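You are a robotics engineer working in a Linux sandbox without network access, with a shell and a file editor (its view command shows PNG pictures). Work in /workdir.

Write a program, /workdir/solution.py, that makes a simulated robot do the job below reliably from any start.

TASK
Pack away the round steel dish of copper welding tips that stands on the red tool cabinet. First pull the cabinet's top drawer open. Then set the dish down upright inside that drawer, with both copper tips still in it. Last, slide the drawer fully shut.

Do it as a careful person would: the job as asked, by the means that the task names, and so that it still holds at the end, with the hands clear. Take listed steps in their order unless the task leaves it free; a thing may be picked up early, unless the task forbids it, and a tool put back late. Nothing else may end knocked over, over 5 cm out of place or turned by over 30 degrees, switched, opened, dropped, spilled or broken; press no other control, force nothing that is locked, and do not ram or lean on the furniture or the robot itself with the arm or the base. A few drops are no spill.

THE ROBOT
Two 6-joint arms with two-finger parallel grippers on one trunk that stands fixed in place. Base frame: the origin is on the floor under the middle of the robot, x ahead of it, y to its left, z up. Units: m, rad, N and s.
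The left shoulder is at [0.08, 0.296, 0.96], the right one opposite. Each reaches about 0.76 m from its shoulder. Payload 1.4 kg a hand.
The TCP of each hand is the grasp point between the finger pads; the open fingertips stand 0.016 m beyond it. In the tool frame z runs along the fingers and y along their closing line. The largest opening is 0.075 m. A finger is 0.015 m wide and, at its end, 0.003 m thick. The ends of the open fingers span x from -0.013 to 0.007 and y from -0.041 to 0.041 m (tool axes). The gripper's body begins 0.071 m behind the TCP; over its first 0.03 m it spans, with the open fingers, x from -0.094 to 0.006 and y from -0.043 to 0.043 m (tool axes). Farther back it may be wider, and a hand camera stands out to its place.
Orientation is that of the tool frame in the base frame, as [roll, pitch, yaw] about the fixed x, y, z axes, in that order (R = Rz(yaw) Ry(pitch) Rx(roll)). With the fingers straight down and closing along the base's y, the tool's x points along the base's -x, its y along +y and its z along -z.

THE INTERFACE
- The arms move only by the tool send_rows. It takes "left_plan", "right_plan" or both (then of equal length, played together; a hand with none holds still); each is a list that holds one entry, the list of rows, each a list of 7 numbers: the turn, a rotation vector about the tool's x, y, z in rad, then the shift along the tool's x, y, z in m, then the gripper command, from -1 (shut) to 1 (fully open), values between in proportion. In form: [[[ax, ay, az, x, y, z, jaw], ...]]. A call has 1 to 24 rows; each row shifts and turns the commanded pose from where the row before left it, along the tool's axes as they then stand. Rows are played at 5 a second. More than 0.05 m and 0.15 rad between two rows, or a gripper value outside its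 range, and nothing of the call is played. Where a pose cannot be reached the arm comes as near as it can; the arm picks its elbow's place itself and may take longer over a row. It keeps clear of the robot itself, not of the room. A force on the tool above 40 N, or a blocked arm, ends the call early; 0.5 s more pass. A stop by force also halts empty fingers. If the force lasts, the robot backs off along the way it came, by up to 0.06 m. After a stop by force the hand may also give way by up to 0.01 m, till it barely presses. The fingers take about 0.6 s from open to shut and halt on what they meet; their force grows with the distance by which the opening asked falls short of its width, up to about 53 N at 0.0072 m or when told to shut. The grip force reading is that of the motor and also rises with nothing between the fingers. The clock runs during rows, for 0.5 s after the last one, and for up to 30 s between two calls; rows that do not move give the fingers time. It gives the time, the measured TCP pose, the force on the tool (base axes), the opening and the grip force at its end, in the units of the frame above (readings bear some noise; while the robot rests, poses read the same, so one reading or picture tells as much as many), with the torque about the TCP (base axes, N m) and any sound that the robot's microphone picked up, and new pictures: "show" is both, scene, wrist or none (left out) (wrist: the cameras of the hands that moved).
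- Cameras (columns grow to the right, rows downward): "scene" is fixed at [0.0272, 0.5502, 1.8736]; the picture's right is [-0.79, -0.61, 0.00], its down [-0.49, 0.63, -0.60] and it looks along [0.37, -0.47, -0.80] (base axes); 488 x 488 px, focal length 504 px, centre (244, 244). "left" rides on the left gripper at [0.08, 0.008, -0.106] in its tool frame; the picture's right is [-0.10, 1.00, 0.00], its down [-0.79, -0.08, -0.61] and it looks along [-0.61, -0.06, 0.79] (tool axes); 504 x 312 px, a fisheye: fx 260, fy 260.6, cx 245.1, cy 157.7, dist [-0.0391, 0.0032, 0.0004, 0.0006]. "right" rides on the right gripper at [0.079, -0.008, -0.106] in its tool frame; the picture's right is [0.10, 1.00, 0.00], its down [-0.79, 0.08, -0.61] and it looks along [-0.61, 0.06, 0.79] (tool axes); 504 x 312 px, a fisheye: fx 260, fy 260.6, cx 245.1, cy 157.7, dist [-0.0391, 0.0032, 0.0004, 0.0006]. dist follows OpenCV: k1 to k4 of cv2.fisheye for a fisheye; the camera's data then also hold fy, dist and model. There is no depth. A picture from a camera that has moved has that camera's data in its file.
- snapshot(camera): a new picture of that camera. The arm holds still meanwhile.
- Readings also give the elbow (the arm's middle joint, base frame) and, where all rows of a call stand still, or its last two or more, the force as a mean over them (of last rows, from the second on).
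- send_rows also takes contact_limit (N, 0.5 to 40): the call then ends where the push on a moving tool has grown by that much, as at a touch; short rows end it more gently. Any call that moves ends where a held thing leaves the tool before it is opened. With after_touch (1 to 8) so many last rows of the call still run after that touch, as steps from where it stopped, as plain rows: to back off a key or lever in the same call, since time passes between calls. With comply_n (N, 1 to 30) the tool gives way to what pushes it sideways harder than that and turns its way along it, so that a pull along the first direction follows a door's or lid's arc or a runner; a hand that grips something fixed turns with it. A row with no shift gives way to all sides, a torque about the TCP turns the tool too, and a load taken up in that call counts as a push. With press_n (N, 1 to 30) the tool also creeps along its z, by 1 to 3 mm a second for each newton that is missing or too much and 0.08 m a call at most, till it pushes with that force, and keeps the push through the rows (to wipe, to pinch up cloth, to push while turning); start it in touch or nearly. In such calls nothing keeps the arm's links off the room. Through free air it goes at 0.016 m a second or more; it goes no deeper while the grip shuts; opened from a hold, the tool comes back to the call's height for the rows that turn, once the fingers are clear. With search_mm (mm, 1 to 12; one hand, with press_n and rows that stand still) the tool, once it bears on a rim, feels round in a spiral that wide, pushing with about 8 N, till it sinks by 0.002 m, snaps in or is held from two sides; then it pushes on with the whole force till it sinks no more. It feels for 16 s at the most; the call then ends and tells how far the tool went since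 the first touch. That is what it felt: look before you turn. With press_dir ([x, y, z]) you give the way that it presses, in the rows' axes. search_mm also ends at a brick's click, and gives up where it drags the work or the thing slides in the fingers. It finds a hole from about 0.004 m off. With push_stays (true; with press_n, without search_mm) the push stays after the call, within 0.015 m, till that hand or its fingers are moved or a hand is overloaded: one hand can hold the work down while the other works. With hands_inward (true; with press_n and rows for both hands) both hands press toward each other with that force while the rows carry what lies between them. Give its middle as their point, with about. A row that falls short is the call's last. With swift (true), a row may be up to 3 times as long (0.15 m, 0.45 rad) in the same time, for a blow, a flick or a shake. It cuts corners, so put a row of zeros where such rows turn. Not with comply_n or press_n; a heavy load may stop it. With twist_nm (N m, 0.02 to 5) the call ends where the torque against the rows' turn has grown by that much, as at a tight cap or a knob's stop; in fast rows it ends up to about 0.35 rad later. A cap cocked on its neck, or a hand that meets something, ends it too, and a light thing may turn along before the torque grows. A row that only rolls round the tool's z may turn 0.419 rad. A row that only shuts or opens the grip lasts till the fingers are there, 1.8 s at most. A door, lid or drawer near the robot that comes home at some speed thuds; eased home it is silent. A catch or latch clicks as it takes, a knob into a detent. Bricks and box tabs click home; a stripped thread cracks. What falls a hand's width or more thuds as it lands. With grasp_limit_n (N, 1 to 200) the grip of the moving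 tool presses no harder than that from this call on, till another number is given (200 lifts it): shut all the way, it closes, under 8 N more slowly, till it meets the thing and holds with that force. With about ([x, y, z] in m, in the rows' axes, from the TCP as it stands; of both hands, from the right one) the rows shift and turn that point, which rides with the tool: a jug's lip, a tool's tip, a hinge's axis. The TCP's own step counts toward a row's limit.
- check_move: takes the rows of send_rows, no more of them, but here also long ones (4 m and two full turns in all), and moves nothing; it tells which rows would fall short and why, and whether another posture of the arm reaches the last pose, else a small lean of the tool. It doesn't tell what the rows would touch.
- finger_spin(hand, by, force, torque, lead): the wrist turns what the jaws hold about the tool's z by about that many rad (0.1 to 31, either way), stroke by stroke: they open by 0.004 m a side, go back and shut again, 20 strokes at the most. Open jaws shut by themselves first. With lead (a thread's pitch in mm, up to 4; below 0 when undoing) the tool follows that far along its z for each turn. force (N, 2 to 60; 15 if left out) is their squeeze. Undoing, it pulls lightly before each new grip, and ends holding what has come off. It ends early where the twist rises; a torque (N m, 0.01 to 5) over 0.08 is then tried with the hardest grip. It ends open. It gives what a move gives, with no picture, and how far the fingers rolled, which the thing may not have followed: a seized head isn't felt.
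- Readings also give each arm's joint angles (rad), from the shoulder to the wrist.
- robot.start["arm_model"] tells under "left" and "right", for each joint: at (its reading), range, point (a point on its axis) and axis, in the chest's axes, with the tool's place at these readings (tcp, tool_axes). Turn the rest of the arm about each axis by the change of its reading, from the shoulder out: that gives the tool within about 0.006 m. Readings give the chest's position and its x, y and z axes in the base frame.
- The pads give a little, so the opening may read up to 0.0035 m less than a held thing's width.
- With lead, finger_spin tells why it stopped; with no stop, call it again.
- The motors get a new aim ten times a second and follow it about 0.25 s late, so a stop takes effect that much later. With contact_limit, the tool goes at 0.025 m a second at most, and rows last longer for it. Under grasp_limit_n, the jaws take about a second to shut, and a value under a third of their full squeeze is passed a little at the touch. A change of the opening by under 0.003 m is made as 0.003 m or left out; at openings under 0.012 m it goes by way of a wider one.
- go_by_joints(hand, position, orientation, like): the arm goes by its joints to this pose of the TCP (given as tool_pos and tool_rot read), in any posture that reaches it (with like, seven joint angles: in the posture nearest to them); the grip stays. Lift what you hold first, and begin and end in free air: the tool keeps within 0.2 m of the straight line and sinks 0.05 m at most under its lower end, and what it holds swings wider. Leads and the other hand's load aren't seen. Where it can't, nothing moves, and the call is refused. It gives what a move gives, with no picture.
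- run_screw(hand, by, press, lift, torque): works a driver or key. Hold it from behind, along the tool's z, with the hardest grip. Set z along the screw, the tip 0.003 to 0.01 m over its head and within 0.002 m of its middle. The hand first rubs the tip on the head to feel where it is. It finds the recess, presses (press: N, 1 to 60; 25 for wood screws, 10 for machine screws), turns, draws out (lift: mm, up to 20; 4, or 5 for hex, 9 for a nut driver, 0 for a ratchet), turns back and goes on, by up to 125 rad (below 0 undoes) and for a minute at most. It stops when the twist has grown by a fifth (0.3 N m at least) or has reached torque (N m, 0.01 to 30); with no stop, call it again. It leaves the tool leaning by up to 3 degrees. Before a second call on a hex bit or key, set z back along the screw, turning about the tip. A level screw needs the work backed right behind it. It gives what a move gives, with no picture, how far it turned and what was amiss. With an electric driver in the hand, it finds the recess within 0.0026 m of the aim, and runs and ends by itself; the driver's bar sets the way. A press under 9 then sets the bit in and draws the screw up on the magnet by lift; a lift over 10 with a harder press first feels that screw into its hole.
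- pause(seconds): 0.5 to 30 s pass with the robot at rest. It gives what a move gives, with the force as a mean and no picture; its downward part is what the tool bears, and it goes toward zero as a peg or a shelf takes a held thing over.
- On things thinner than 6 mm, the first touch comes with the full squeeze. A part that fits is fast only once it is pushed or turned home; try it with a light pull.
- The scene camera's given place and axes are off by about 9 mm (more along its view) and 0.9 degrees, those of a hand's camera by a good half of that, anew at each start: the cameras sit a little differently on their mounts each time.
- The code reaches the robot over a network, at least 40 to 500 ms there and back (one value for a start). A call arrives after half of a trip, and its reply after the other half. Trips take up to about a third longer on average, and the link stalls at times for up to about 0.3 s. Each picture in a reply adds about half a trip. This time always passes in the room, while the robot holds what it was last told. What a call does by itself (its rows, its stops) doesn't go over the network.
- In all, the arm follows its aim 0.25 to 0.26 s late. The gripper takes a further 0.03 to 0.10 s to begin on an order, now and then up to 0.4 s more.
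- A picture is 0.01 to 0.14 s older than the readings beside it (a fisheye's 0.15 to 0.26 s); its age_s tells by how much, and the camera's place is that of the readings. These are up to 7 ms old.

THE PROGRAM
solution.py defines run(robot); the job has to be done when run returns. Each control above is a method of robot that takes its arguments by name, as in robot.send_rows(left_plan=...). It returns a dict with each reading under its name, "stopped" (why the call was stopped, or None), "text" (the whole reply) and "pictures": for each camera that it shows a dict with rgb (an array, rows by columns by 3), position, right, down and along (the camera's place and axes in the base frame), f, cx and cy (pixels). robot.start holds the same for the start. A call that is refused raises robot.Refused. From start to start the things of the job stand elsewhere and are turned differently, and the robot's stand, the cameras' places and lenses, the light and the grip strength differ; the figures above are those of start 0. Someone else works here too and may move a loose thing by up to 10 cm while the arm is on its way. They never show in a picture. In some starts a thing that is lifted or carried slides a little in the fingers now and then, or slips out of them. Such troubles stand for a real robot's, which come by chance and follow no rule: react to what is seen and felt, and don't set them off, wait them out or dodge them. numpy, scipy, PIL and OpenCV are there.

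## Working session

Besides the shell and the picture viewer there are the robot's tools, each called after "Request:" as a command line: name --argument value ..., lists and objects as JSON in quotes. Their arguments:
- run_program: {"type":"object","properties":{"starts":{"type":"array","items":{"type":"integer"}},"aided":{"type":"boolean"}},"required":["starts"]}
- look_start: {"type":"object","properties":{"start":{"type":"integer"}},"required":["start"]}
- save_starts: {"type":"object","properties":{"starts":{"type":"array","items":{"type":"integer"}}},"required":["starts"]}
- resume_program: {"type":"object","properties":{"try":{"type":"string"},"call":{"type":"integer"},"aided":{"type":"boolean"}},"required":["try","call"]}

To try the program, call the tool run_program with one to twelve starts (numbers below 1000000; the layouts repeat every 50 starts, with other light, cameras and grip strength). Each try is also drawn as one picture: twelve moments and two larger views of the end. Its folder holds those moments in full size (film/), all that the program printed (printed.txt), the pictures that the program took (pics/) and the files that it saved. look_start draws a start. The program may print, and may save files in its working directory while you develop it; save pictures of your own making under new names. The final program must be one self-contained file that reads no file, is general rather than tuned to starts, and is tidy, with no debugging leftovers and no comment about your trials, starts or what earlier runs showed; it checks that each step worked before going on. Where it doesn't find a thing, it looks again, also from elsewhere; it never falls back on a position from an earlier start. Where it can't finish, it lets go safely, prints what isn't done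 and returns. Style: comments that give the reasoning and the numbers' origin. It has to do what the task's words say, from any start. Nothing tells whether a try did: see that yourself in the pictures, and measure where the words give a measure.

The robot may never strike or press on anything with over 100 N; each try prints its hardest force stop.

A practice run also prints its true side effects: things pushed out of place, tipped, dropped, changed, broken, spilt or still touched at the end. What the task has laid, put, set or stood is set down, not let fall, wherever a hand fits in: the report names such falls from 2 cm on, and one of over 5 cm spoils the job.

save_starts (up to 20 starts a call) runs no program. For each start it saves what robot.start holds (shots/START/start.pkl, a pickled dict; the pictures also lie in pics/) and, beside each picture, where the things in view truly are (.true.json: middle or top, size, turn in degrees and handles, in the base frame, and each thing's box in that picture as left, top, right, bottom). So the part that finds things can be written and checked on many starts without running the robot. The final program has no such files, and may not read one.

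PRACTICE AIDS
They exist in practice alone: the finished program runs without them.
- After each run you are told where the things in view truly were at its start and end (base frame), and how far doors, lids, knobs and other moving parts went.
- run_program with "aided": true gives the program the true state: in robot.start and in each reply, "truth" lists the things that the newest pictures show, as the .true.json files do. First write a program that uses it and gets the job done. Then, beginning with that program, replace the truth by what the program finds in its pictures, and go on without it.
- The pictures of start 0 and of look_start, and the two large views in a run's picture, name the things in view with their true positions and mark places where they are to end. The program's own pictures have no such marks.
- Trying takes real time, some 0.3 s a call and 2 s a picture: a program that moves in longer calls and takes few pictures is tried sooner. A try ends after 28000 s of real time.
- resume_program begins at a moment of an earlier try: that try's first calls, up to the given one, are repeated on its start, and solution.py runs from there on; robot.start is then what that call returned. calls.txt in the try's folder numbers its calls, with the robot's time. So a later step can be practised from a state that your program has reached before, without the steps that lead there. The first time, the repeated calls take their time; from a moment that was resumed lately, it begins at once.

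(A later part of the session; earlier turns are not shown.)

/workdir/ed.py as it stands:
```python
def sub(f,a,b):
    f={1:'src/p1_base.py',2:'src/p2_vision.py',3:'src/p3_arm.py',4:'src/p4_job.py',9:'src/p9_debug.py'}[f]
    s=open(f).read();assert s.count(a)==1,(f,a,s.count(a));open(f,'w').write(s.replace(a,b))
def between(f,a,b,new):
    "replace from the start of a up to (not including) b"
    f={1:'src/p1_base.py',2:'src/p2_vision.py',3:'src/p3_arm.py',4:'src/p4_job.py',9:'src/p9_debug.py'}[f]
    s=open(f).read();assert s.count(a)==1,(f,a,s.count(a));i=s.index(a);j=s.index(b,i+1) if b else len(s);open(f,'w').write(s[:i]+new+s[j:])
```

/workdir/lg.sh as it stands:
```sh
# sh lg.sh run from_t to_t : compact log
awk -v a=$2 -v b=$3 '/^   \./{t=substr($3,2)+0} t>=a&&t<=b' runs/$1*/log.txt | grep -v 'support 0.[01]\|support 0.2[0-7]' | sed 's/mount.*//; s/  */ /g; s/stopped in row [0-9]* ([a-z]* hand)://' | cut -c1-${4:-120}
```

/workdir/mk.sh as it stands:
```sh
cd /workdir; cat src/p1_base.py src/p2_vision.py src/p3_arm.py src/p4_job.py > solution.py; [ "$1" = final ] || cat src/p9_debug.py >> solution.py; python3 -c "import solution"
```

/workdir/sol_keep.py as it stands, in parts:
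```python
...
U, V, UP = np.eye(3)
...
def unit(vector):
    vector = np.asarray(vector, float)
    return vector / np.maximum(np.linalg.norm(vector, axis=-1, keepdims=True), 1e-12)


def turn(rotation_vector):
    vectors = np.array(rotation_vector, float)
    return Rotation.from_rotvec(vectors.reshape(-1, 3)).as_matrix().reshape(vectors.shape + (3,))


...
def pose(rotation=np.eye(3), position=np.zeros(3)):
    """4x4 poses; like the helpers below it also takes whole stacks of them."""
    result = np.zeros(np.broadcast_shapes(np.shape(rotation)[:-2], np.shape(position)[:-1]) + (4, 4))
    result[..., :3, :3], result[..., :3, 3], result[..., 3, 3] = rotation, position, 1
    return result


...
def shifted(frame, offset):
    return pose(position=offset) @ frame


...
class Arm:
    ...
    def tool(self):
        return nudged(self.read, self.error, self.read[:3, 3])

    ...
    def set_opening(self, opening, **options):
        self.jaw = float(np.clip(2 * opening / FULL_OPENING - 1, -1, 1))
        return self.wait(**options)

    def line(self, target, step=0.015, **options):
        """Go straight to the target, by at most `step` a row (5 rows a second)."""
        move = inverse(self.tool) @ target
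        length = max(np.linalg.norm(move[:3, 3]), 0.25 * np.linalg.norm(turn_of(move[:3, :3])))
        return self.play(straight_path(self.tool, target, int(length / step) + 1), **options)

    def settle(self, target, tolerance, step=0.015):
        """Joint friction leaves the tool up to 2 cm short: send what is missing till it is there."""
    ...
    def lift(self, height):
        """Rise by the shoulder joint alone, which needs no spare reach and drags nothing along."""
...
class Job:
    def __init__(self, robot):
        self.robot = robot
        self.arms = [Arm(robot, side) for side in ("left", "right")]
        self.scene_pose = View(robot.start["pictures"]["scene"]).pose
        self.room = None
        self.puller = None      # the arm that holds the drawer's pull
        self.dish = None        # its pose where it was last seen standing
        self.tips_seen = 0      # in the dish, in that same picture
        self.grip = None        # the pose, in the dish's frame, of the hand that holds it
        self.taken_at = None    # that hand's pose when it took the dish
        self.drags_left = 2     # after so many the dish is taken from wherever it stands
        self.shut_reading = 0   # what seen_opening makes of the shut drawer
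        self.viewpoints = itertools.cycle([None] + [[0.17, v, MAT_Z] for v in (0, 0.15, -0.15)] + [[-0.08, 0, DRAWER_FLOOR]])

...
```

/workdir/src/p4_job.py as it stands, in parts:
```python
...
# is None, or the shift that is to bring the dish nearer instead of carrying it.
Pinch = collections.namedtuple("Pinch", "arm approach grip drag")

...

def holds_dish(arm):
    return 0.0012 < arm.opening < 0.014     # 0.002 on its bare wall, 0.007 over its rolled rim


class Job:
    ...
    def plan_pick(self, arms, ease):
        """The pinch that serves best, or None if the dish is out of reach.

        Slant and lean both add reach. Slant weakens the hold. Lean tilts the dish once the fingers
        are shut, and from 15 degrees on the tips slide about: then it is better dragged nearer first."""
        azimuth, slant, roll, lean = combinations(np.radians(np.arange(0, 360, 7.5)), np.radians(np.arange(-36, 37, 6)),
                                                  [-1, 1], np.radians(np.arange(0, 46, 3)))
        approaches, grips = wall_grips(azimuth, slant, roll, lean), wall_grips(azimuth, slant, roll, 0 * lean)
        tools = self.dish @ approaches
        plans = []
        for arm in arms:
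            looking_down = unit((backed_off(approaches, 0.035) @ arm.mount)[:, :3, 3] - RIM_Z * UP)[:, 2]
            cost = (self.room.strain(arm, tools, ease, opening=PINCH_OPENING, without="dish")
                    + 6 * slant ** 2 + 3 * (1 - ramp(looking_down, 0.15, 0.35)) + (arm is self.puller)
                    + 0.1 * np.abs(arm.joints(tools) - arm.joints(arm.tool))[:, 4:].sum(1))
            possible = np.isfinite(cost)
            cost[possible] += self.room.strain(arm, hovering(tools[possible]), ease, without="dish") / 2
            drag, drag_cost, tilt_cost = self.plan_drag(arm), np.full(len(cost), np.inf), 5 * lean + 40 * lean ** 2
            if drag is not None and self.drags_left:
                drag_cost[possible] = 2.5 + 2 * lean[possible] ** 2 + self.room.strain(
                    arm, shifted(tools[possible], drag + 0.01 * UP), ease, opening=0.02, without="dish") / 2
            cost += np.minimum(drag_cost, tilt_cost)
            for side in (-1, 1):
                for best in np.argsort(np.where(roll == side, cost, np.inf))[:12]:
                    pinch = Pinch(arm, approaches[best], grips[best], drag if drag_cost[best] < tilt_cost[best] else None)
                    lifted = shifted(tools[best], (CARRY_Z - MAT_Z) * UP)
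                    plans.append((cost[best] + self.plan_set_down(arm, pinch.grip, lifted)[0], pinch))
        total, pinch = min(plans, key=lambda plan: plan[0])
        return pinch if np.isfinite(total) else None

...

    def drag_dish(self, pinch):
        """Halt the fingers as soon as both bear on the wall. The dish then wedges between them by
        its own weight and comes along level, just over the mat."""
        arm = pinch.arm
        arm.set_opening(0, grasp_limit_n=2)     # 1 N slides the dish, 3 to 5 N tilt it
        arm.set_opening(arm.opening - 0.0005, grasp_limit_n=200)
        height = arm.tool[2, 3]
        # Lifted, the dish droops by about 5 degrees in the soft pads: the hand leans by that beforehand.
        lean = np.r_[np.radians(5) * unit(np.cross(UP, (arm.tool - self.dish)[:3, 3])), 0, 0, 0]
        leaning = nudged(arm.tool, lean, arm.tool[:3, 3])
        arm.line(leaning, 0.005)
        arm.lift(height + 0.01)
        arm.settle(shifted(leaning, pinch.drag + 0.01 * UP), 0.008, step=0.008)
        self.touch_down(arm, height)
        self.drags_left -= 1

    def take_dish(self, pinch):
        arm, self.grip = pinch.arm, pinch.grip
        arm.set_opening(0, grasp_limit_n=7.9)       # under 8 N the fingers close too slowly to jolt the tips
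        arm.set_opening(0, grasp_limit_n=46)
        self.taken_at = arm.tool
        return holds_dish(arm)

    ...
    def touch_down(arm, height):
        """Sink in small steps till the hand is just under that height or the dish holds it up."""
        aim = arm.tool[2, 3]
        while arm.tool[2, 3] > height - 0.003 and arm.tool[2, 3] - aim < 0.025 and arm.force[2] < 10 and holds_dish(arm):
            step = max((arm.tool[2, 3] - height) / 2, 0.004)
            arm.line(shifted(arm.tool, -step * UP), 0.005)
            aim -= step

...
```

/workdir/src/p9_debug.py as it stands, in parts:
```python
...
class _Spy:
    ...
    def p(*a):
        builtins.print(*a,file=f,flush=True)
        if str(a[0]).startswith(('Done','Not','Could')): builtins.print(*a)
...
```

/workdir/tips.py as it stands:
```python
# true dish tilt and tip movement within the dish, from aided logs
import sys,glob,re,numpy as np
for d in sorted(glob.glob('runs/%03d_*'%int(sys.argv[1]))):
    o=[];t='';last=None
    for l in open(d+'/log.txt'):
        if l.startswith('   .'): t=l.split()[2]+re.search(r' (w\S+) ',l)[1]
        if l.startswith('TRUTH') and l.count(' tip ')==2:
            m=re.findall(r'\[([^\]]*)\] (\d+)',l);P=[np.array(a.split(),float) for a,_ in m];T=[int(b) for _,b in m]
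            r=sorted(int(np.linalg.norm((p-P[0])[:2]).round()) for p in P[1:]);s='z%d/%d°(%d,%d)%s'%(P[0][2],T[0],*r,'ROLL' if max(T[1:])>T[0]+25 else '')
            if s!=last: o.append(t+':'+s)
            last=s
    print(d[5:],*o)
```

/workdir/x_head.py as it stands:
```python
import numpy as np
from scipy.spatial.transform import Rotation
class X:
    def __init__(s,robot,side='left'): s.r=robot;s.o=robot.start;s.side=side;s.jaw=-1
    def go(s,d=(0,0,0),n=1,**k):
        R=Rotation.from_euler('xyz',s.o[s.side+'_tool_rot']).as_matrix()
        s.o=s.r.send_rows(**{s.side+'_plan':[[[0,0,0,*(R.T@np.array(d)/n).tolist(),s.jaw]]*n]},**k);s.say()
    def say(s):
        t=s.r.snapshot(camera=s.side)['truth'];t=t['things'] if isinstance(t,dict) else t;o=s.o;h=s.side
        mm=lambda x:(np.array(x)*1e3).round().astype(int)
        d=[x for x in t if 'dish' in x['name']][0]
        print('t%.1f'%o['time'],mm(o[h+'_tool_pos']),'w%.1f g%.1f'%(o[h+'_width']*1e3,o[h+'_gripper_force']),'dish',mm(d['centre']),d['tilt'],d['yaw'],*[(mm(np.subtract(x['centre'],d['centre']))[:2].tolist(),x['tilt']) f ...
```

```bash
cd /workdir && sh lg.sh 046_start217 53 74 150 | grep -v '^fit\|^loc'; echo; sh lg.sh 046_start213 64 77 150 | grep -v '^fit\|^loc'; echo; sh lg.sh 046_start252 52 58 150; awk '$2>=52 && $2<=57' runs/046_start252/calls.txt
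cat x_head.py > solution.py; cat >> solution.py <<'E'
def run(robot):
    x=X(robot);x.say()
    for n in (2,7):
        for w in (.0194,.016,.0126,.0092):
            x.jaw=2*w/.075-1;x.go(grasp_limit_n=n)
        x.jaw=2*.028/.075-1;x.go()
E
```

```text
 . l t54 d [ 14 -26 -25] at [ 84 35 987] F [-6 11 -3] w28.1 g0 sl 17 
 . l t55 d [2 1 4] at [ 85 35 992] F [-2 5 -1] w28.1 g0 sl 15 
 . l t56 d [0 0 0] at [ 86 35 989] F [0 1 0] w18.2 g2 sl 14 
TRUTH open 0.2715 dish [112 -6 981] 0 tip [112 15 977] 0 tip [112 -25 977] 0
 . l t58 d [0 0 0] at [ 86 36 990] F [-3 5 -1] w18.2 g0 sl 14 
 . l t60 d [0 0 0] at [ 89 33 986] F [ 6 -8 2] w18.2 g4 sl 31 
 . l t61 d [-1 2 32] at [ 85 39 989] F [ 6 -9 -1] w18.5 g5 sl 33 
 . l t62 d [ 0 1 11] at [ 83 41 988] F [-2 4 -6] w18.2 g4 sl 33 
 . l t63 d [ 0 1 11] at [ 80 44 994] F [ 6 -10 -2] w18.8 g8 sl 33 
 . l t64 d [0 0 6] at [ 79 46 995] F [-1 1 -5] w18.8 g8 sl 33 
TRUTH open 0.2717 dish [100 6 983] 3 tip [101 26 980] 3 tip [ 98 -13 979] 3
 . l t67 d [-10 79 5] at [ 65 127 994] F [ 4 -6 -2] w18.8 g8 sl 41 
RELEASE
TRUTH open 0.2718 dish [ 85 86 984] 2 tip [ 86 107 981] 2 tip [ 83 67 981] 2
 . l t69 d [0 0 0] at [ 69 123 1012] F [ 2 -2 -1] w28.1 g0 sl 42 
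 . l t71 d [-25 43 76] at [ 46 164 1108] F [ 0 -1 -2] w28.1 g0 sl 40 
 . l t72 d [ -2 2 -19] at [ 42 170 1100] F [-4 4 -3] w28.1 g0 sl 40 
 . l t72 d [ 2 -4 -12] at [ 44 166 1088] F [-5 5 -4] w28.1 g0 sl 40 
 . l t74 d [0 0 0] at [ 45 165 1087] F [-4 3 -2] w74.2 g0 sl 40 
 . l t74 d [0 0 0] at [ 45 165 1087] F [-2 3 -2] w74.2 g0 sl 40 
TRUTH open 0.2721 dish [ 85 88 981] 0 tip [ 87 94 977] 60 tip [ 89 65 977] 60
tips#10:1
plan_pick ('left', 'r68.5 z34.5 az157 flare24.0 twist-6.1 slant26.6 roll1', '')

 . l t64 d [0 1 9] at [160 19 991] F [ 7 -13 -2] w19.2 g7 sl 25 
 . l t65 d [0 1 8] at [159 21 993] F [ 6 -10 -2] w19.2 g8 sl 25 
TRUTH open 0.2700 dish [182 -47 981] 1 tip [184 -27 978] 1 tip [181 -66 978] 1
 . l t69 d [-80 96 7] at [ 76 122 989] F [ 5 -8 -2] w19.2 g7 sl 55 
 . l t70 d [ 3 -5 10] at [ 78 119 996] F [ 0 0 -5] w21.7 g1 sl 57 
RELEASE
TRUTH open 0.2702 dish [102 48 988] 1 tip [103 68 985] 1 tip [102 28 985] 1
 . l t71 d [0 0 0] at [ 80 116 1009] F [ 1 -1 -3] w28.0 g1 sl 57 
 . l t74 d [-20 47 77] at [ 60 161 1111] F [ 1 -5 1] w27.8 g0 sl 57 
 . l t74 d [ -1 2 -25] at [ 58 167 1094] F [-3 5 -4] w27.8 g0 sl 56 
 . l t76 d [0 0 0] at [ 58 167 1094] F [-1 1 -1] w74.5 g0 sl 57 
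 . l t77 d [0 0 0] at [ 58 167 1094] F [-1 1 0] w74.5 g0 sl 57 
TRUTH open 0.2704 dish [103 48 981] 0 tip [107 60 977] 0 tip [103 27 977] 0
tips#10:1
plan_pick ('left', 'r68.5 z34.5 az91 flare24.0 twist6.1 slant-14.7 roll-1', '')

 . l t52 d [0 0 0] at [ 69 89 1011] F [-1 0 1] w27.7 g0 sl 30 
 . l t53 d [ 13 -24 -22] at [ 82 66 987] F [-5 8 -2] w27.7 g0 sl 16 
 . l t56 d [0 0 0] at [ 80 69 975] F [ 6 -7 2] w5.7 g6 sl 15 [' the held thing left the tool; the commanded pose is now the measured one']
TRUTH open 0.2676 dish [111 11 997] 26 tip [ 95 50 973] 26 tip [ 79 47 981] 159
 . l t57 d [0 0 0] at [ 81 69 975] F [-1 0 1] w5.9 g6 sl 15 
28 53.3 s send_rows
29 56.1 s send_rows
30 56.2 s snapshot
31 57.0 s send_rows
```

Request:
resume_program --try "046_start252" --call 28 --aided true

```text
start 252: the program ran to its end; ended at 66 s after 21 calls; force stops 0; side effects: tip was pushed out of place; tip dish is still touched; cabinet drawer6 is still touched; picture: runs/047_start252/film.png
truly, at the start (base frame, m): top tool cabinet drawer middle [0.814, 0.206, 0.872], slid to 0.0 (shut 0.0, open 0.375); steel parts dish middle [0.774, 0.174, 0.981], turned -45.0 degrees; parts bin middle [0.368, 0.65, 0.86], turned -49.0 degrees; sanding block middle [0.658, 0.332, 0.975], turned 45.0 degrees
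truly, at the end (base frame, m): top tool cabinet drawer middle [0.625, 0.017, 0.872], slid to 0.2675 (shut 0.0, open 0.375); steel parts dish middle [0.779, 0.177, 0.981], turned -45.0 degrees; top tool cabinet drawer inside top [0.688, 0.08, 0.852], turned -45.0 degrees; sanding block middle [0.658, 0.332, 0.975], turned 45.0 degrees; ink pad middle [1.007, 0.308, 0.966], turned -45.0 degrees; rubber stamp middle [1.113, 0.231, 0.999], turned -45.0 degrees; fourth tool cabinet drawer middle [0.814, 0.206, 0.592], slid to 0.0 (shut 0.0, open 0.375)
truly, parts that move: top tool cabinet drawer slides from 0 (shut) to 375 (open) mm: 0 at the start, 0 to 267.5 on the way, 267.5 at the end; second tool cabinet drawer slides from 0 (shut) to 375 (open) mm: 0 at the start, 0 to 0 on the way, 0 at the end; third tool cabinet drawer slides from 0 (shut) to 375 (open) mm: 0 at the start, 0 to 0 on the way, 0 at the end; fourth tool cabinet drawer slides from 0 (shut) to 375 (open) mm: 0 at the start, 0 to 0 on the way, 0 at the end
t53.3 [712 207 985] w27.7 g0.0 dish [774 174 981] 0 -45.0 ([-15, 14], 0) ([14, -14], 0) 
t54.7 [712 207 985] w18.7 g0.2 dish [774 174 981] 0 -45.0 ([-14, 14], 0) ([14, -14], 0) 
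t56.3 [711 208 984] w16.1 g6.9 dish [773 175 983] 3 -44.0 ([-14, 14], 3) ([14, -14], 3) : the held thing left the tool; 
t57.6 [710 209 981] w12.8 g2.1 dish [774 182 989] 12 -39.0 ([-43, 17], 12) ([-46, -3], 168) : the held thing left the tool; 
t58.5 [710 209 981] w12.8 g2.2 dish [774 182 989] 12 -39.0 ([-43, 17], 12) ([-46, -3], 168) 
t59.7 [710 209 983] w27.7 g0.4 dish [778 183 981] 0 -37.0 ([-45, 16], 0) ([-47, -4], 180) 
t60.8 [714 208 985] w19.6 g0.6 dish [778 183 981] 0 -37.0 ([-45, 16], 0) ([-47, -4], 180) 
t62.2 [712 209 986] w15.8 g1.7 dish [777 180 983] 2 -42.0 ([-43, 19], 2) ([-46, 0], 178) 
t63.7 [710 210 982] w11.0 g3.3 dish [774 178 989] 12 -45.0 ([-41, 21], 12) ([-45, 2], 168) 
t65.1 [709 210 980] w9.7 g3.6 dish [773 179 991] 15 -46.0 ([-41, 20], 15) ([-45, 1], 165) : the held thing left the tool; 
t66.2 [712 210 983] w27.5 g0.1 dish [779 177 981] 0 -45.0 ([-43, 21], 0) ([-47, 2], 180)
```

```bash
cd /workdir && cat x_head.py > solution.py; cat >> solution.py <<'E'
def run(robot):
    x=X(robot)
    for d in ([0,0,0],[0,0,.004],[0,0,-.007],[0,0,.008]):
        x.jaw=2*.028/.075-1;x.go(d)
        for k in range(3):
            x.jaw=-1;x.go(grasp_limit_n=1)
            x.jaw=2*(x.o['left_width']-.0005)/.075-1;x.o=robot.send_rows(left_plan=[[[0]*6+[x.jaw]]],grasp_limit_n=200)
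        x.go()
E
```

```text
(no output)
```

Request:
resume_program --try "046_start252" --call 28 --aided true

```text
start 252: the program ran to its end; ended at 90 s after 52 calls; force stops 0; side effects: tip dish is still touched; cabinet drawer6 is still touched; picture: runs/048_start252/film.png
truly, at the start (base frame, m): top tool cabinet drawer middle [0.814, 0.206, 0.872], slid to 0.0 (shut 0.0, open 0.375); steel parts dish middle [0.774, 0.174, 0.981], turned -45.0 degrees; parts bin middle [0.368, 0.65, 0.86], turned -49.0 degrees; sanding block middle [0.658, 0.332, 0.975], turned 45.0 degrees
truly, at the end (base frame, m): top tool cabinet drawer middle [0.624, 0.016, 0.872], slid to 0.2686 (shut 0.0, open 0.375); steel parts dish middle [0.779, 0.174, 0.981], turned -45.0 degrees; top tool cabinet drawer inside top [0.688, 0.079, 0.852], turned -45.0 degrees; new contact tip middle [0.741, 0.197, 0.977], turned -46.0 degrees; new contact tip middle [0.76, 0.177, 0.977], turned -46.0 degrees; sanding block middle [0.658, 0.332, 0.975], turned 45.0 degrees; ink pad middle [1.007, 0.308, 0.966], turned -45.0 degrees; rubber stamp middle [1.113, 0.231, 0.999], turned -45.0 degrees; fourth tool cabinet drawer middle [0.814, 0.206, 0.592], slid to 0.0 (shut 0.0, open 0.375)
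truly, parts that move: top tool cabinet drawer slides from 0 (shut) to 375 (open) mm: 0 at the start, 0 to 268.6 on the way, 268.6 at the end; fourth tool cabinet drawer slides from 0 (shut) to 375 (open) mm: 0 at the start, 0 to 0 on the way, 0 at the end
t54.1 [712 207 985] w27.7 g0.1 dish [774 174 981] 0 -45.0 ([-15, 14], 0) ([14, -14], 0) 
t56.7 [708 209 973] w5.9 g14.9 dish [768 178 997] 25 -46.0 ([-36, 21], 25) ([-17, 3], 25) 
t60.3 [708 208 973] w5.9 g5.0 dish [768 178 996] 25 -46.0 ([-35, 21], 25) ([-17, 3], 25) 
t62.0 [708 208 974] w5.9 g5.1 dish [768 178 996] 25 -46.0 ([-35, 21], 25) ([-17, 3], 25) 
t63.8 [708 208 974] w5.9 g5.3 dish [768 178 996] 25 -46.0 ([-35, 21], 25) ([-17, 3], 25) 
t65.2 [712 208 985] w27.9 g0.1 dish [779 175 981] 0 -45.0 ([-40, 23], 0) ([-20, 3], 0) 
t67.0 [714 207 985] w15.8 g4.2 dish [778 175 983] 3 -45.0 ([-40, 23], 3) ([-20, 3], 3) 
t68.7 [714 207 985] w15.8 g4.4 dish [778 175 983] 3 -45.0 ([-40, 23], 3) ([-20, 3], 3) 
t70.5 [714 207 985] w15.8 g4.4 dish [778 175 983] 3 -45.0 ([-40, 23], 3) ([-20, 3], 3) 
t72.2 [714 207 985] w15.8 g4.2 dish [778 175 983] 3 -45.0 ([-40, 23], 3) ([-20, 3], 3) 
t73.7 [716 207 979] w27.9 g0.6 dish [779 174 981] 0 -44.0 ([-38, 23], 0) ([-19, 3], 0) 
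t75.6 [716 207 981] w15.6 g3.3 dish [777 174 985] 5 -45.0 ([-38, 24], 5) ([-18, 3], 5) 
t77.3 [716 207 981] w15.6 g4.0 dish [777 174 985] 5 -45.0 ([-38, 24], 5) ([-19, 3], 5) 
t79.1 [716 207 981] w15.6 g3.8 dish [777 174 985] 5 -45.0 ([-38, 24], 5) ([-19, 3], 5) 
t80.8 [716 207 981] w15.6 g3.9 dish [777 174 985] 5 -45.0 ([-38, 24], 5) ([-19, 3], 5) 
t82.2 [714 208 988] w27.7 g0.1 dish [779 174 981] 0 -45.0 ([-38, 23], 0) ([-19, 3], 0) 
t84.4 [713 207 990] w15.4 g2.6 dish [779 174 981] 0 -45.0 ([-38, 23], 0) ([-19, 3], 0) 
t86.1 [713 207 990] w15.4 g3.6 dish [779 174 981] 0 -45.0 ([-38, 23], 0) ([-19, 3], 0) 
t87.8 [713 207 990] w15.4 g3.1 dish [779 174 981] 0 -45.0 ([-38, 23], 0) ([-19, 3], 0) 
t89.5 [713 207 990] w15.4 g3.9 dish [779 174 981] 0 -45.0 ([-38, 23], 0) ([-19, 3], 0)
```

```bash
cd /workdir && cat x_head.py > solution.py; cat >> solution.py <<'E'
def run(robot):
    x=X(robot);J=lambda w:2*w/.075-1
    for k in (3,3,4,2,3):
        x.jaw=J(.0205);x.o=robot.send_rows(left_plan=[[[0]*6+[x.jaw]]])
        x.o=robot.send_rows(left_plan=[[[0]*5+[.0002,-1]]*k+[[0]*6+[J(.0142)]]],grasp_limit_n=2);x.say()
        x.jaw=J(.028);x.go(grasp_limit_n=200)
    x.go([-.03,0,.06],4);x.jaw=1;x.go()
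    o=robot.send_rows(left_plan=[[[0]*5+[.0002,-1]]],grasp_limit_n=2);print(o['time'],o['left_width'])
    for i in range(7): o=robot.pause(seconds=.5);print(o['time'],o['left_width'],end='; ')
E
```

```text
(no output)
```

Request:
resume_program --try "046_start252" --call 28 --aided true

```text
start 252: the program ran to its end; ended at 89 s after 37 calls; force stops 0; side effects: cabinet drawer6 is still touched; picture: runs/049_start252/film.png
truly, at the start (base frame, m): top tool cabinet drawer middle [0.814, 0.206, 0.872], slid to 0.0 (shut 0.0, open 0.375); steel parts dish middle [0.774, 0.174, 0.981], turned -45.0 degrees; parts bin middle [0.368, 0.65, 0.86], turned -49.0 degrees; sanding block middle [0.658, 0.332, 0.975], turned 45.0 degrees
truly, at the end (base frame, m): top tool cabinet drawer middle [0.625, 0.016, 0.872], slid to 0.268 (shut 0.0, open 0.375); steel parts dish middle [0.776, 0.174, 0.981], turned -45.0 degrees; top tool cabinet drawer inside top [0.688, 0.08, 0.852], turned -45.0 degrees; new contact tip middle [0.762, 0.187, 0.977], turned -44.0 degrees; new contact tip middle [0.789, 0.16, 0.977], turned -45.0 degrees; sanding block middle [0.658, 0.332, 0.975], turned 45.0 degrees; ink pad middle [1.007, 0.308, 0.966], turned -45.0 degrees; rubber stamp middle [1.113, 0.231, 0.999], turned -45.0 degrees
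truly, parts that move: top tool cabinet drawer slides from 0 (shut) to 375 (open) mm: 0 at the start, 0 to 268 on the way, 268 at the end; fourth tool cabinet drawer slides from 0 (shut) to 375 (open) mm: 0 at the start, 0 to 0 on the way, 0 at the end
t55.9 [712 207 985] w17.6 g5.0 dish [774 174 981] 0 -45.0 ([-14, 14], 0) ([14, -14], 0) 
t57.0 [712 207 985] w27.5 g0.0 dish [774 174 981] 0 -45.0 ([-14, 14], 0) ([14, -14], 0) 
t59.8 [712 207 985] w17.6 g4.8 dish [774 174 981] 0 -45.0 ([-14, 14], 0) ([14, -14], 0) 
t60.7 [712 207 985] w27.5 g0.0 dish [774 174 981] 0 -45.0 ([-14, 14], 0) ([14, -14], 0) 
t63.6 [712 206 984] w17.6 g5.4 dish [774 174 981] 0 -45.0 ([-14, 14], 0) ([14, -14], 0) 
t64.8 [712 206 984] w28.6 g0.0 dish [774 174 981] 0 -45.0 ([-14, 14], 0) ([14, -14], 0) 
t67.6 [713 207 984] w16.3 g4.3 dish [775 174 983] 3 -45.0 ([-14, 14], 3) ([14, -14], 3) : the held thing left the tool; 
t68.9 [713 207 984] w28.2 g0.0 dish [776 173 981] 0 -45.0 ([-14, 15], 0) ([12, -13], 0) 
t71.6 [714 207 985] w17.4 g6.0 dish [776 174 981] 1 -45.0 ([-14, 14], 1) ([12, -14], 1) 
t72.7 [713 207 984] w28.4 g0.0 dish [776 174 981] 0 -45.0 ([-14, 13], 0) ([13, -14], 0) 
t74.3 [ 685  208 1030] w28.4 g0.1 dish [776 174 981] 0 -45.0 ([-14, 13], 0) ([13, -14], 0) 
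t75.8 [ 684  208 1035] w75.0 g0.0 dish [776 174 981] 0 -45.0 ([-14, 13], 0) ([13, -14], 0) 
81.1 0.0002
82.2 0.0002; 83.3 0.0002; 84.4 0.0002; 85.5 0.0002; 86.6 0.0002; 87.7 0.0002; 88.8 0.0002;
```

```bash
cd /workdir && cat x_head.py > solution.py; cat >> solution.py <<'E'
def run(robot):
    x=X(robot);J=lambda w:2*w/.075-1
    x.jaw=J(.028);x.go([-.03,0,.06],4)
    for mv in ([0,0,0,0,0,-.001],[0,0,0,0,0,-.003],[.03,0,0,0,0,0],[0,0,0,0,0,-.01]):
        t=robot.send_rows(left_plan=[[[0]*6+[1]]],grasp_limit_n=200)['time']
        o=robot.send_rows(left_plan=[[mv+[-1]]],grasp_limit_n=2);print(mv,round(o['time']-t,1),o['left_width'],end='; ')
        o=robot.pause(seconds=.5);print(round(o['time']-t,1),o['left_width'])
    for j in (-.99,-.95,-.9,-.8,-.6,-.4):
        t=robot.send_rows(left_plan=[[[0]*6+[1]]],grasp_limit_n=200)['time']
        o=robot.send_rows(left_plan=[[[0]*6+[j]]],grasp_limit_n=2);print(j,round(o['time']-t,1),o['left_width'])
E
```

```text
(no output)
```

Request:
resume_program --try "046_start252" --call 28 --aided true

```text
start 252: the program ran to its end; ended at 109 s after 26 calls; force stops 0; side effects: cabinet drawer6 is still touched; picture: runs/050_start252/film.png
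truly, at the start (base frame, m): top tool cabinet drawer middle [0.814, 0.206, 0.872], slid to 0.0 (shut 0.0, open 0.375); steel parts dish middle [0.774, 0.174, 0.981], turned -45.0 degrees; parts bin middle [0.368, 0.65, 0.86], turned -49.0 degrees; sanding block middle [0.658, 0.332, 0.975], turned 45.0 degrees
truly, at the end (base frame, m): top tool cabinet drawer middle [0.624, 0.016, 0.872], slid to 0.269 (shut 0.0, open 0.375); steel parts dish middle [0.773, 0.174, 0.981], turned -45.0 degrees; top tool cabinet drawer inside top [0.687, 0.079, 0.852], turned -45.0 degrees; new contact tip middle [0.759, 0.188, 0.977], turned -45.0 degrees; new contact tip middle [0.788, 0.16, 0.977], turned -45.0 degrees; sanding block middle [0.658, 0.332, 0.975], turned 45.0 degrees; ink pad middle [1.007, 0.308, 0.966], turned -45.0 degrees; rubber stamp middle [1.113, 0.231, 0.999], turned -45.0 degrees
truly, parts that move: top tool cabinet drawer slides from 0 (shut) to 375 (open) mm: 0 at the start, 0 to 269 on the way, 269 at the end; fourth tool cabinet drawer slides from 0 (shut) to 375 (open) mm: 0 at the start, 0 to 0 on the way, 0 at the end
t54.8 [ 684  208 1034] w27.7 g0.1 dish [773 174 981] 0 -45.0 ([-14, 14], 0) ([15, -14], 0) 
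[0, 0, 0, 0, 0, -0.001] 1.5 0.0559; 2.6 0.0378
[0, 0, 0, 0, 0, -0.003] 1.0 0.0618; 2.0 0.0469
[0.03, 0, 0, 0, 0, 0] 2.0 0.0469; 3.1 0.0319
[0, 0, 0, 0, 0, -0.01] 1.8 0.051; 2.9 0.0337
-0.99 5.4 0.0
-0.95 5.9 0.002
-0.9 5.9 0.004
-0.8 5.5 0.0073
-0.6 4.6 0.0136
-0.4 4.0 0.0227
```

```bash
cd /workdir && python3 - <<'E'
from ed import *
between(4,'    def drag_dish','    def take_dish','''    def drag_dish(self, pinch):
        """Halt the fingers as soon as both bear on the wall. The dish then wedges between them by
        its own weight and comes along level, just over the mat."""
        arm = pinch.arm
        # Some 3 cm of wall lie askew between the fingers. The dish gives way at 2 N, so the touch
        # may go unfelt: the opening asked for is only just under that width.
        arm.set_opening(max(0.031 * pinch.lean - 0.0025, 0), grasp_limit_n=2)
        arm.set_opening(arm.opening - 0.0005, grasp_limit_n=200)
        # Lifted, the dish droops by about 5 degrees in the soft pads: the hand leans by that meanwhile.
        start, height = arm.tool, arm.tool[2, 3]
        lean = np.radians(5) * unit(np.cross(UP, (start - self.dish)[:3, 3]))
        leaning = pose(turn(lean) @ start[:3, :3], start[:3, 3])
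        arm.line(leaning, 0.005)
        arm.lift(height + 0.01)
        arm.settle(shifted(leaning, pinch.drag + 0.01 * UP), 0.008, step=0.008)
        arm.line(pose(turn(-lean) @ arm.tool[:3, :3], arm.tool[:3, 3]), 0.005)
        self.touch_down(arm, height)
        self.drags_left -= 1

''')
sub(4,"and arm.force[2] < 10 and holds_dish(arm):","and arm.force[2] < 10 and not empty(arm):")
sub(4,'''def holds_dish(arm):
    return 0.0012 < arm.opening < 0.014     # 0.002 on its bare wall, 0.007 over its rolled rim
''','''def empty(arm):
    return arm.opening < 0.0012


def holds_dish(arm):
    return not empty(arm) and arm.opening < 0.014       # 0.002 on its bare wall, 0.007 over its rolled rim
''')
sub(4,'"arm approach grip drag")','"arm approach lean grip drag")')
sub(4,"pinch = Pinch(arm, approaches[best], grips[best], drag if drag_cost[best] < tilt_cost[best] else None)","pinch = Pinch(arm, approaches[best], lean[best], grips[best],\n                                  drag if drag_cost[best] < tilt_cost[best] else None)")
E
sh mk.sh
```

```text
(no output)
```

Request:
run_program --starts '[252,217,213,150,302,317]' --aided true

```text
start 252: the program ran to its end; ended at 204 s after 145 calls; force stops 0; side effects: none; picture: runs/051_start252/film.png
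truly, at the start (base frame, m): top tool cabinet drawer middle [0.814, 0.206, 0.872], slid to 0.0 (shut 0.0, open 0.375); steel parts dish middle [0.774, 0.174, 0.981], turned -45.0 degrees; parts bin middle [0.368, 0.65, 0.86], turned -49.0 degrees; sanding block middle [0.658, 0.332, 0.975], turned 45.0 degrees
truly, at the end (base frame, m): top tool cabinet drawer middle [0.814, 0.206, 0.872], slid to 0.0 (shut 0.0, open 0.375); steel parts dish middle [0.797, 0.245, 0.873], turned -66.0 degrees; sanding block middle [0.658, 0.332, 0.975], turned 45.0 degrees
truly, parts that move: top tool cabinet drawer slides from 0 (shut) to 375 (open) mm: 0 at the start, 0 to 268.9 on the way, 0 at the end; second tool cabinet drawer slides from 0 (shut) to 375 (open) mm: 0 at the start, 0 to 0 on the way, 0 at the end; third tool cabinet drawer slides from 0 (shut) to 375 (open) mm: 0 at the start, 0 to 0 on the way, 0 at the end; fourth tool cabinet drawer slides from 0 (shut) to 375 (open) mm: 0 at the start, 0 to 0 on the way, 0 at the end
Done: the dish stands in the shut top drawer with both tips in it.

start 217: the program ran to its end; ended at 177 s after 113 calls; force stops 0; side effects: none; picture: runs/051_start217/film.png
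truly, at the start (base frame, m): top tool cabinet drawer middle [0.814, 0.206, 0.872], slid to 0.0 (shut 0.0, open 0.375); steel parts dish middle [0.781, 0.167, 0.981], turned -45.0 degrees; parts bin middle [0.368, 0.65, 0.86], turned -49.0 degrees; sanding block middle [0.658, 0.332, 0.975], turned 45.0 degrees
truly, at the end (base frame, m): top tool cabinet drawer middle [0.814, 0.206, 0.872], slid to -0.0 (shut 0.0, open 0.375); steel parts dish middle [0.767, 0.275, 0.873], turned -83.0 degrees; sanding block middle [0.658, 0.332, 0.975], turned 45.0 degrees; new contact tip middle [0.774, 0.26, 0.87], turned -72.0 degrees; new contact tip middle [0.765, 0.296, 0.87], turned -82.0 degrees
truly, parts that move: top tool cabinet drawer slides from 0 (shut) to 375 (open) mm: 0 at the start, 0 to 273.8 on the way, -0 at the end; second tool cabinet drawer slides from 0 (shut) to 375 (open) mm: 0 at the start, 0 to 0 on the way, 0 at the end; third tool cabinet drawer slides from 0 (shut) to 375 (open) mm: 0 at the start, 0 to 0 on the way, 0 at the end; fourth tool cabinet drawer slides from 0 (shut) to 375 (open) mm: 0 at the start, 0 to 0 on the way, 0 at the end
Done: the dish stands in the shut top drawer with both tips in it.

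start 213: the program ran to its end; ended at 173 s after 113 calls; force stops 0; side effects: none; picture: runs/051_start213/film.png
truly, at the start (base frame, m): top tool cabinet drawer middle [0.743, 0.135, 0.872], slid to 0.0 (shut 0.0, open 0.375); steel parts dish middle [0.796, 0.117, 0.981], turned -45.0 degrees; sanding block middle [0.587, 0.262, 0.975], turned 45.0 degrees; parts bin middle [0.297, 0.579, 0.86], turned -49.0 degrees
truly, at the end (base frame, m): top tool cabinet drawer middle [0.743, 0.135, 0.872], slid to 0.0 (shut 0.0, open 0.375); steel parts dish middle [0.728, 0.174, 0.873], turned -55.0 degrees; sanding block middle [0.587, 0.262, 0.975], turned 45.0 degrees; new contact tip middle [0.718, 0.189, 0.87], turned -55.0 degrees; new contact tip middle [0.739, 0.158, 0.87], turned -55.0 degrees
truly, parts that move: top tool cabinet drawer slides from 0 (shut) to 375 (open) mm: 0 at the start, 0 to 271.4 on the way, 0 at the end; second tool cabinet drawer slides from 0 (shut) to 375 (open) mm: 0 at the start, 0 to 0 on the way, 0 at the end; third tool cabinet drawer slides from 0 (shut) to 375 (open) mm: 0 at the start, 0 to 0 on the way, 0 at the end; fourth tool cabinet drawer slides from 0 (shut) to 375 (open) mm: 0 at the start, 0 to 0 on the way, 0 at the end
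Done: the dish stands in the shut top drawer with both tips in it.

start 150: the program ran to its end; ended at 157 s after 106 calls; force stops 0; side effects: none; picture: runs/051_start150/film.png
truly, at the start (base frame, m): top tool cabinet drawer middle [0.708, 0.241, 0.872], slid to 0.0 (shut 0.0, open 0.375); steel parts dish middle [0.74, 0.203, 0.981], turned -45.0 degrees; sanding block middle [0.552, 0.368, 0.975], turned 45.0 degrees; second tool cabinet drawer middle [0.708, 0.241, 0.779], slid to 0.0 (shut 0.0, open 0.375); vice handle middle [0.733, -0.568, 0.928], turned to 0.0 degrees (shut 0.0, open 8640.0); new contact tip middle [0.726, 0.217, 0.977], turned -45.0 degrees
truly, at the end (base frame, m): top tool cabinet drawer middle [0.708, 0.241, 0.872], slid to 0.0 (shut 0.0, open 0.375); steel parts dish middle [0.72, 0.254, 0.873], turned -71.0 degrees; sanding block middle [0.552, 0.368, 0.975], turned 45.0 degrees
truly, parts that move: top tool cabinet drawer slides from 0 (shut) to 375 (open) mm: 0 at the start, 0 to 270 on the way, 0 at the end; second tool cabinet drawer slides from 0 (shut) to 375 (open) mm: 0 at the start, 0 to 0 on the way, 0 at the end; vice handle turns from 0 (shut) to 8640 (open) degrees: 0 at the start, 0 to 0 on the way, 0 at the end; third tool cabinet drawer slides from 0 (shut) to 375 (open) mm: 0 at the start, 0 to 0 on the way, 0 at the end; fourth tool cabinet drawer slides from 0 (shut) to 375 (open) mm: 0 at the start, 0 to 0 on the way, 0 at the end
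Done: the dish stands in the shut top drawer with both tips in it.

start 302: the program ran to its end; ended at 192 s after 108 calls; force stops 0; side effects: none; picture: runs/051_start302/film.png
truly, at the start (base frame, m): top tool cabinet drawer middle [0.814, 0.206, 0.872], slid to 0.0 (shut 0.0, open 0.375); steel parts dish middle [0.774, 0.174, 0.981], turned -45.0 degrees; parts bin middle [0.368, 0.65, 0.86], turned -49.0 degrees; sanding block middle [0.658, 0.332, 0.975], turned 45.0 degrees
truly, at the end (base frame, m): top tool cabinet drawer middle [0.814, 0.206, 0.872], slid to -0.0 (shut 0.0, open 0.375); steel parts dish middle [0.793, 0.243, 0.873], turned -59.0 degrees; sanding block middle [0.658, 0.332, 0.975], turned 45.0 degrees
truly, parts that move: top tool cabinet drawer slides from 0 (shut) to 375 (open) mm: 0 at the start, 0 to 271.1 on the way, -0 at the end; second tool cabinet drawer slides from 0 (shut) to 375 (open) mm: 0 at the start, 0 to 0 on the way, 0 at the end; third tool cabinet drawer slides from 0 (shut) to 375 (open) mm: 0 at the start, 0 to 0 on the way, 0 at the end; fourth tool cabinet drawer slides from 0 (shut) to 375 (open) mm: 0 at the start, 0 to 0 on the way, 0 at the end
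Done: the dish stands in the shut top drawer with both tips in it.

start 317: the program ran to its end; ended at 167 s after 113 calls; force stops 0; side effects: none; picture: runs/051_start317/film.png
truly, at the start (base frame, m): top tool cabinet drawer middle [0.814, 0.206, 0.872], slid to 0.0 (shut 0.0, open 0.375); steel parts dish middle [0.781, 0.167, 0.981], turned -45.0 degrees; parts bin middle [0.368, 0.65, 0.86], turned -49.0 degrees; sanding block middle [0.658, 0.332, 0.975], turned 45.0 degrees
truly, at the end (base frame, m): top tool cabinet drawer middle [0.814, 0.206, 0.872], slid to 0.0 (shut 0.0, open 0.375); steel parts dish middle [0.791, 0.248, 0.873], turned -65.0 degrees; sanding block middle [0.658, 0.332, 0.975], turned 45.0 degrees
truly, parts that move: top tool cabinet drawer slides from 0 (shut) to 375 (open) mm: 0 at the start, 0 to 273.8 on the way, 0 at the end; second tool cabinet drawer slides from 0 (shut) to 375 (open) mm: 0 at the start, 0 to 0 on the way, 0 at the end; third tool cabinet drawer slides from 0 (shut) to 375 (open) mm: 0 at the start, 0 to 0 on the way, 0 at the end; fourth tool cabinet drawer slides from 0 (shut) to 375 (open) mm: 0 at the start, 0 to 0 on the way, 0 at the end
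Done: the dish stands in the shut top drawer with both tips in it.
```

```bash
cd /workdir && cat > pk.sh <<'E'
python3 sm.py $1 | grep -v tilts | sed 's/held([^)]\+)//g; s/LOCFAIL#[0-9]*//g; s/tips#[0-9:]*//g; s/  */ /g; s/held thing left the tool[^ ]* the commanded p[a-z]*/LEFT/g' | cut -c1-${2:-150} | awk '/PICK/{n++; if(n%2==1 && length($0)<70) next} /==/{n=0} {print}' | grep -v '^ so[-0-9.]* *$' | sed 's/PICK //' | tr -d '\n' | sed 's/== /\n/g'; echo
E
python3 tips.py 51; sh pk.sh 51
```

```text
051_start150 t13w74.9:z981/0°(19,20) t54w15.4:z981/0°(19,21) t64w16.0:z985/3°(20,20) t77w15.0:z981/0°(19,20) t108w5.1:z982/1°(19,20) t111w5.1:z1010/5°(17,22) t117w5.1:z1018/2°(18,21) t121w3.8:z954/3°(18,22) t124w3.8:z898/1°(18,21) t130w3.8:z874/1°(18,21) t134w74.9:z873/0°(18,21)
051_start213 t13w75.0:z981/0°(20,20) t57w18.5:z981/0°(19,20) t64w19.2:z982/1°(20,20) t81w19.2:z982/2°(19,21) t87w75.0:z981/0°(19,19) t116w4.5:z984/4°(18,20) t119w4.5:z1020/5°(18,20) t126w4.5:z1017/3°(18,19) t130w4.5:z952/1°(18,20) t134w4.5:z901/1°(18,20) t141w4.5:z874/1°(19,19) t146w75.0:z873/0°(18,19)
051_start217 t14w74.9:z981/0°(20,20) t71w18.5:z983/2°(20,20) t86w18.5:z981/0°(20,20) t91w74.6:z981/0°(19,21) t123w6.9:z984/4°(17,21) t126w6.9:z1016/4°(17,20) t132w6.6:z1013/3°(16,22) t136w6.6:z961/0°(17,21) t140w6.6:z897/1°(17,21) t148w6.6:z874/1°(17,21) t153w74.9:z873/0°(17,21)
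051_start252 t15w75.0:z981/0°(20,20) t57w15.6:z983/2°(20,21) t64w14.7:z981/0°(19,20) t106w18.7:z984/1°(18,19) t118w18.7:z983/2°(18,19) t124w74.8:z981/0°(18,18) t154w6.8:z984/5°(17,19) t157w6.8:z1023/6°(18,18) t163w6.8:z1016/2°(17,19) t168w6.8:z955/1°(18,18) t171w6.8:z895/1°(17,18) t176w6.8:z874/1°(18,18) t182w74.6:z873/0°(17,19)
051_start302 t15w75.0:z981/0°(20,20) t66w17.1:z982/1°(20,20) t95w75.0:z981/0°(19,20) t130w7.5:z982/2°(18,19) t134w7.5:z1006/1°(19,19) t136w7.5:z1006/2°(19,19) t142w7.5:z1011/2°(19,20) t146w7.5:z957/2°(18,20) t152w6.3:z899/3°(17,20) t159w6.3:z876/3°(18,21) t166w75.0:z873/0°(17,21)
051_start317 t14w75.1:z981/0°(20,20) t58w16.7:z982/1°(20,21) t64w17.3:z982/2°(20,20) t77w17.3:z984/4°(20,20) t82w75.1:z981/0°(17,20) t117w6.7:z984/5°(16,19) t120w6.7:z1014/3°(15,19) t126w6.7:z1015/2°(16,20) t130w5.9:z956/2°(16,20) t134w5.9:z898/1°(15,21) t139w5.9:z878/1°(16,19) t144w75.1:z873/0°(16,20)

051_start317 113 calls left az113 flare48 slant-5 roll-1 DRAG[-16 82] sup#10:0.28  left az157 flare27 slant26.9 roll1 so-0.002 Done
051_start213 113 calls left az113 flare51 slant0.8 roll-1 DRAG[-84 105]  left az91 flare27 slant-15 roll-1 sup#12:0.33 so-0.003 Done
051_start217 113 calls so-0.005 sup#6:0.27  left az113 flare48 slant-5 roll-1 DRAG[-16 92] sup#10:0.30  left az164 flare24 slant26.6 roll1 so-0.005 Done
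051_start302 108 calls left az113 flare48 slant1 roll-1 DRAG[-16 65]  left az157 flare30 slant27.2 roll1 so-0.005 Done
051_start252 145 calls left az113 flare48 slant-5 roll-1 DRAG[-16 59] l t64[LEFT  left az113 flare48 slant1 roll-1 DRAG[-18 55]  left az157 flare30 slant27.2 roll1 so-0.005 Done
051_start150 106 calls left az134 flare42 slant4.5 roll1 DRAG[-64 120] l t76[LEFT  left az157 flare18 slant20 roll1 so-0.000 Done
```

```bash
cd /workdir && sh lg.sh 051_start252 52 80 120 | grep -v '^fit\|^loc\|^TRUTH open [0-9.]*$'; echo; sh lg.sh 051_start302 64 93 120 | grep -v '^fit\|^loc\|^TRUTH open [0-9.]*$'
```

```text
 . l t53 d [0 0 0] at [ 70 91 1013] F [-1 2 1] w27.7 g0 sl 29 
 . l t55 d [ 12 -26 -23] at [ 83 66 986] F [-7 9 -3] w27.7 g0 sl 15 
 . l t55 d [-1 -1 4] at [ 83 64 991] F [-5 7 -2] w27.7 g0 sl 13 
 . l t57 d [0 0 0] at [ 82 66 988] F [-1 2 0] w15.6 g5 sl 13 
TRUTH open 0.2684 dish [112 5 983] 2 tip [112 25 978] 2 tip [113 -16 980] 2
 . l t58 d [0 0 0] at [ 82 66 988] F [-2 2 0] w15.6 g5 sl 13 
 . l t60 d [0 0 0] at [ 81 67 986] F [ 8 -10 4] w15.6 g6 sl 30 
 . l t61 d [-1 2 31] at [ 81 69 987] F [-1 0 -3] w15.8 g5 sl 32 
 . l t62 d [ 0 0 10] at [ 78 72 989] F [ 5 -7 -3] w16.1 g6 sl 33 
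 . l t63 d [0 0 8] at [ 77 74 992] F [ 5 -6 -2] w16.3 g8 sl 33 
 . l t64 d [0 0 6] at [ 74 78 1006] F [-1 1 0] w14.7 g1 sl 33 [' the held thing left the tool; the commanded pose is now
TRUTH open 0.2686 dish [112 11 981] 0 tip [110 31 977] 0 tip [113 -8 977] 0
 . l t66 d [-8 48 -8] at [ 70 120 997] F [ 4 -7 1] w14.7 g0 sl 48 
 . l t68 d [0 0 0] at [ 68 122 1007] F [-5 7 -4] w14.7 g0 sl 47 
 . l t69 d [ 0 0 -10] at [ 68 120 1005] F [-2 1 0] w14.7 g0 sl 47 
 . l t70 d [ 0 0 -8] at [ 68 120 994] F [-3 4 0] w14.7 g0 sl 46 
 . l t71 d [ 0 0 -4] at [ 68 120 992] F [ 2 -3 4] w14.7 g0 sl 46 
 . l t72 d [ 0 0 -4] at [ 68 121 985] F [0 0 1] w14.7 g0 sl 46 
 . l t72 d [ 0 0 -4] at [ 68 121 984] F [-1 0 2] w14.7 g0 sl 47 
RELEASE
TRUTH open 0.2687 dish [112 11 981] 0 tip [110 31 977] 0 tip [113 -8 977] 0
 . l t73 d [0 0 0] at [ 68 121 984] F [ 0 -1 2] w27.7 g0 sl 47 
 . l t75 d [-23 40 76] at [ 47 158 1040] F [-3 3 -4] w27.7 g0 sl 46 
 . l t76 d [-1 3 19] at [ 45 162 1059] F [ 2 -2 0] w27.7 g0 sl 45 
 . l t77 d [0 0 0] at [ 44 162 1061] F [ 1 -2 -1] w74.6 g0 sl 45 
 . l t78 d [0 0 0] at [ 44 162 1061] F [ 1 -2 -1] w74.6 g0 sl 45 
tips#10:2
plan_pick ('left', 'r68.5 z32.4 az113 flare48.0 twist4.5 slant1.0 roll-1', 'DRAG[-16 56]')

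 . l t64 d [-2 -2 2] at [ 84 61 992] F [-5 6 -2] w28.2 g0 sl 16 
 . l t66 d [0 0 0] at [ 82 62 991] F [0 0 1] w17.1 g5 sl 16 
TRUTH open 0.2689 dish [111 5 982] 1 tip [112 25 978] 1 tip [111 -15 978] 1
 . l t67 d [0 0 0] at [ 82 62 991] F [0 0 1] w17.1 g4 sl 16 
 . l t69 d [0 0 0] at [ 85 62 989] F [ 5 -5 3] w17.4 g6 sl 32 
 . l t71 d [-1 2 31] at [ 82 65 991] F [ 9 -12 -1] w17.4 g7 sl 35 
 . l t72 d [ 0 0 10] at [ 80 69 991] F [ 7 -8 -2] w17.7 g7 sl 35 
 . l t73 d [0 0 9] at [ 77 71 992] F [ 0 1 -5] w17.7 g8 sl 36 
 . l t74 d [0 0 8] at [ 74 74 995] F [ 2 -2 -4] w18.0 g8 sl 36 
TRUTH open 0.2691 dish [100 16 982] 1 tip [101 36 979] 1 tip [ 99 -4 978] 1
 . l t77 d [-8 53 6] at [ 63 128 998] F [ 5 -6 -3] w18.0 g8 sl 48 
 . l t78 d [0 0 0] at [ 62 131 1011] F [-9 10 -6] w18.0 g9 sl 46 
 . l t80 d [ 0 0 -10] at [ 62 129 1008] F [ 0 0 -1] w18.0 g8 sl 46 
 . l t81 d [ 0 0 -9] at [ 63 128 997] F [ 0 -1 -2] w18.0 g8 sl 46 
 . l t82 d [ 0 0 -4] at [ 63 128 995] F [ 0 -1 0] w17.7 g8 sl 46 
 . l t83 d [ 0 0 -4] at [ 64 127 993] F [-2 1 0] w17.7 g7 sl 46 
 . l t84 d [ 0 0 -4] at [ 65 126 992] F [-3 3 0] w17.7 g8 sl 46 
 . l t86 d [ 0 0 -4] at [ 65 125 991] F [-1 0 0] w17.7 g7 sl 46 
 . l t87 d [ 0 0 -4] at [ 66 124 990] F [0 0 1] w17.7 g7 sl 45 
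 . l t88 d [ 0 0 -4] at [ 67 123 990] F [0 0 2] w17.7 g8 sl 45 
 . l t89 d [ 0 0 -4] at [ 68 122 989] F [0 1 2] w17.7 g8 sl 45 
RELEASE
TRUTH open 0.2696 dish [ 93 62 982] 1 tip [ 95 82 978] 1 tip [ 92 42 979] 1
 . l t91 d [0 0 0] at [ 71 119 994] F [-1 2 1] w27.9 g1 sl 45 
 . l t93 d [-18 45 76] at [ 56 159 1067] F [ 1 -1 -1] w27.9 g0 sl 42 
```

```bash
cd /workdir && python3 - <<'E'
from ed import *
sub(4,"self.drags_left = 2 ","self.drags_left = 3 ")
E
sh mk.sh; cp solution.py sol_keep.py
```

```text
(no output)
```

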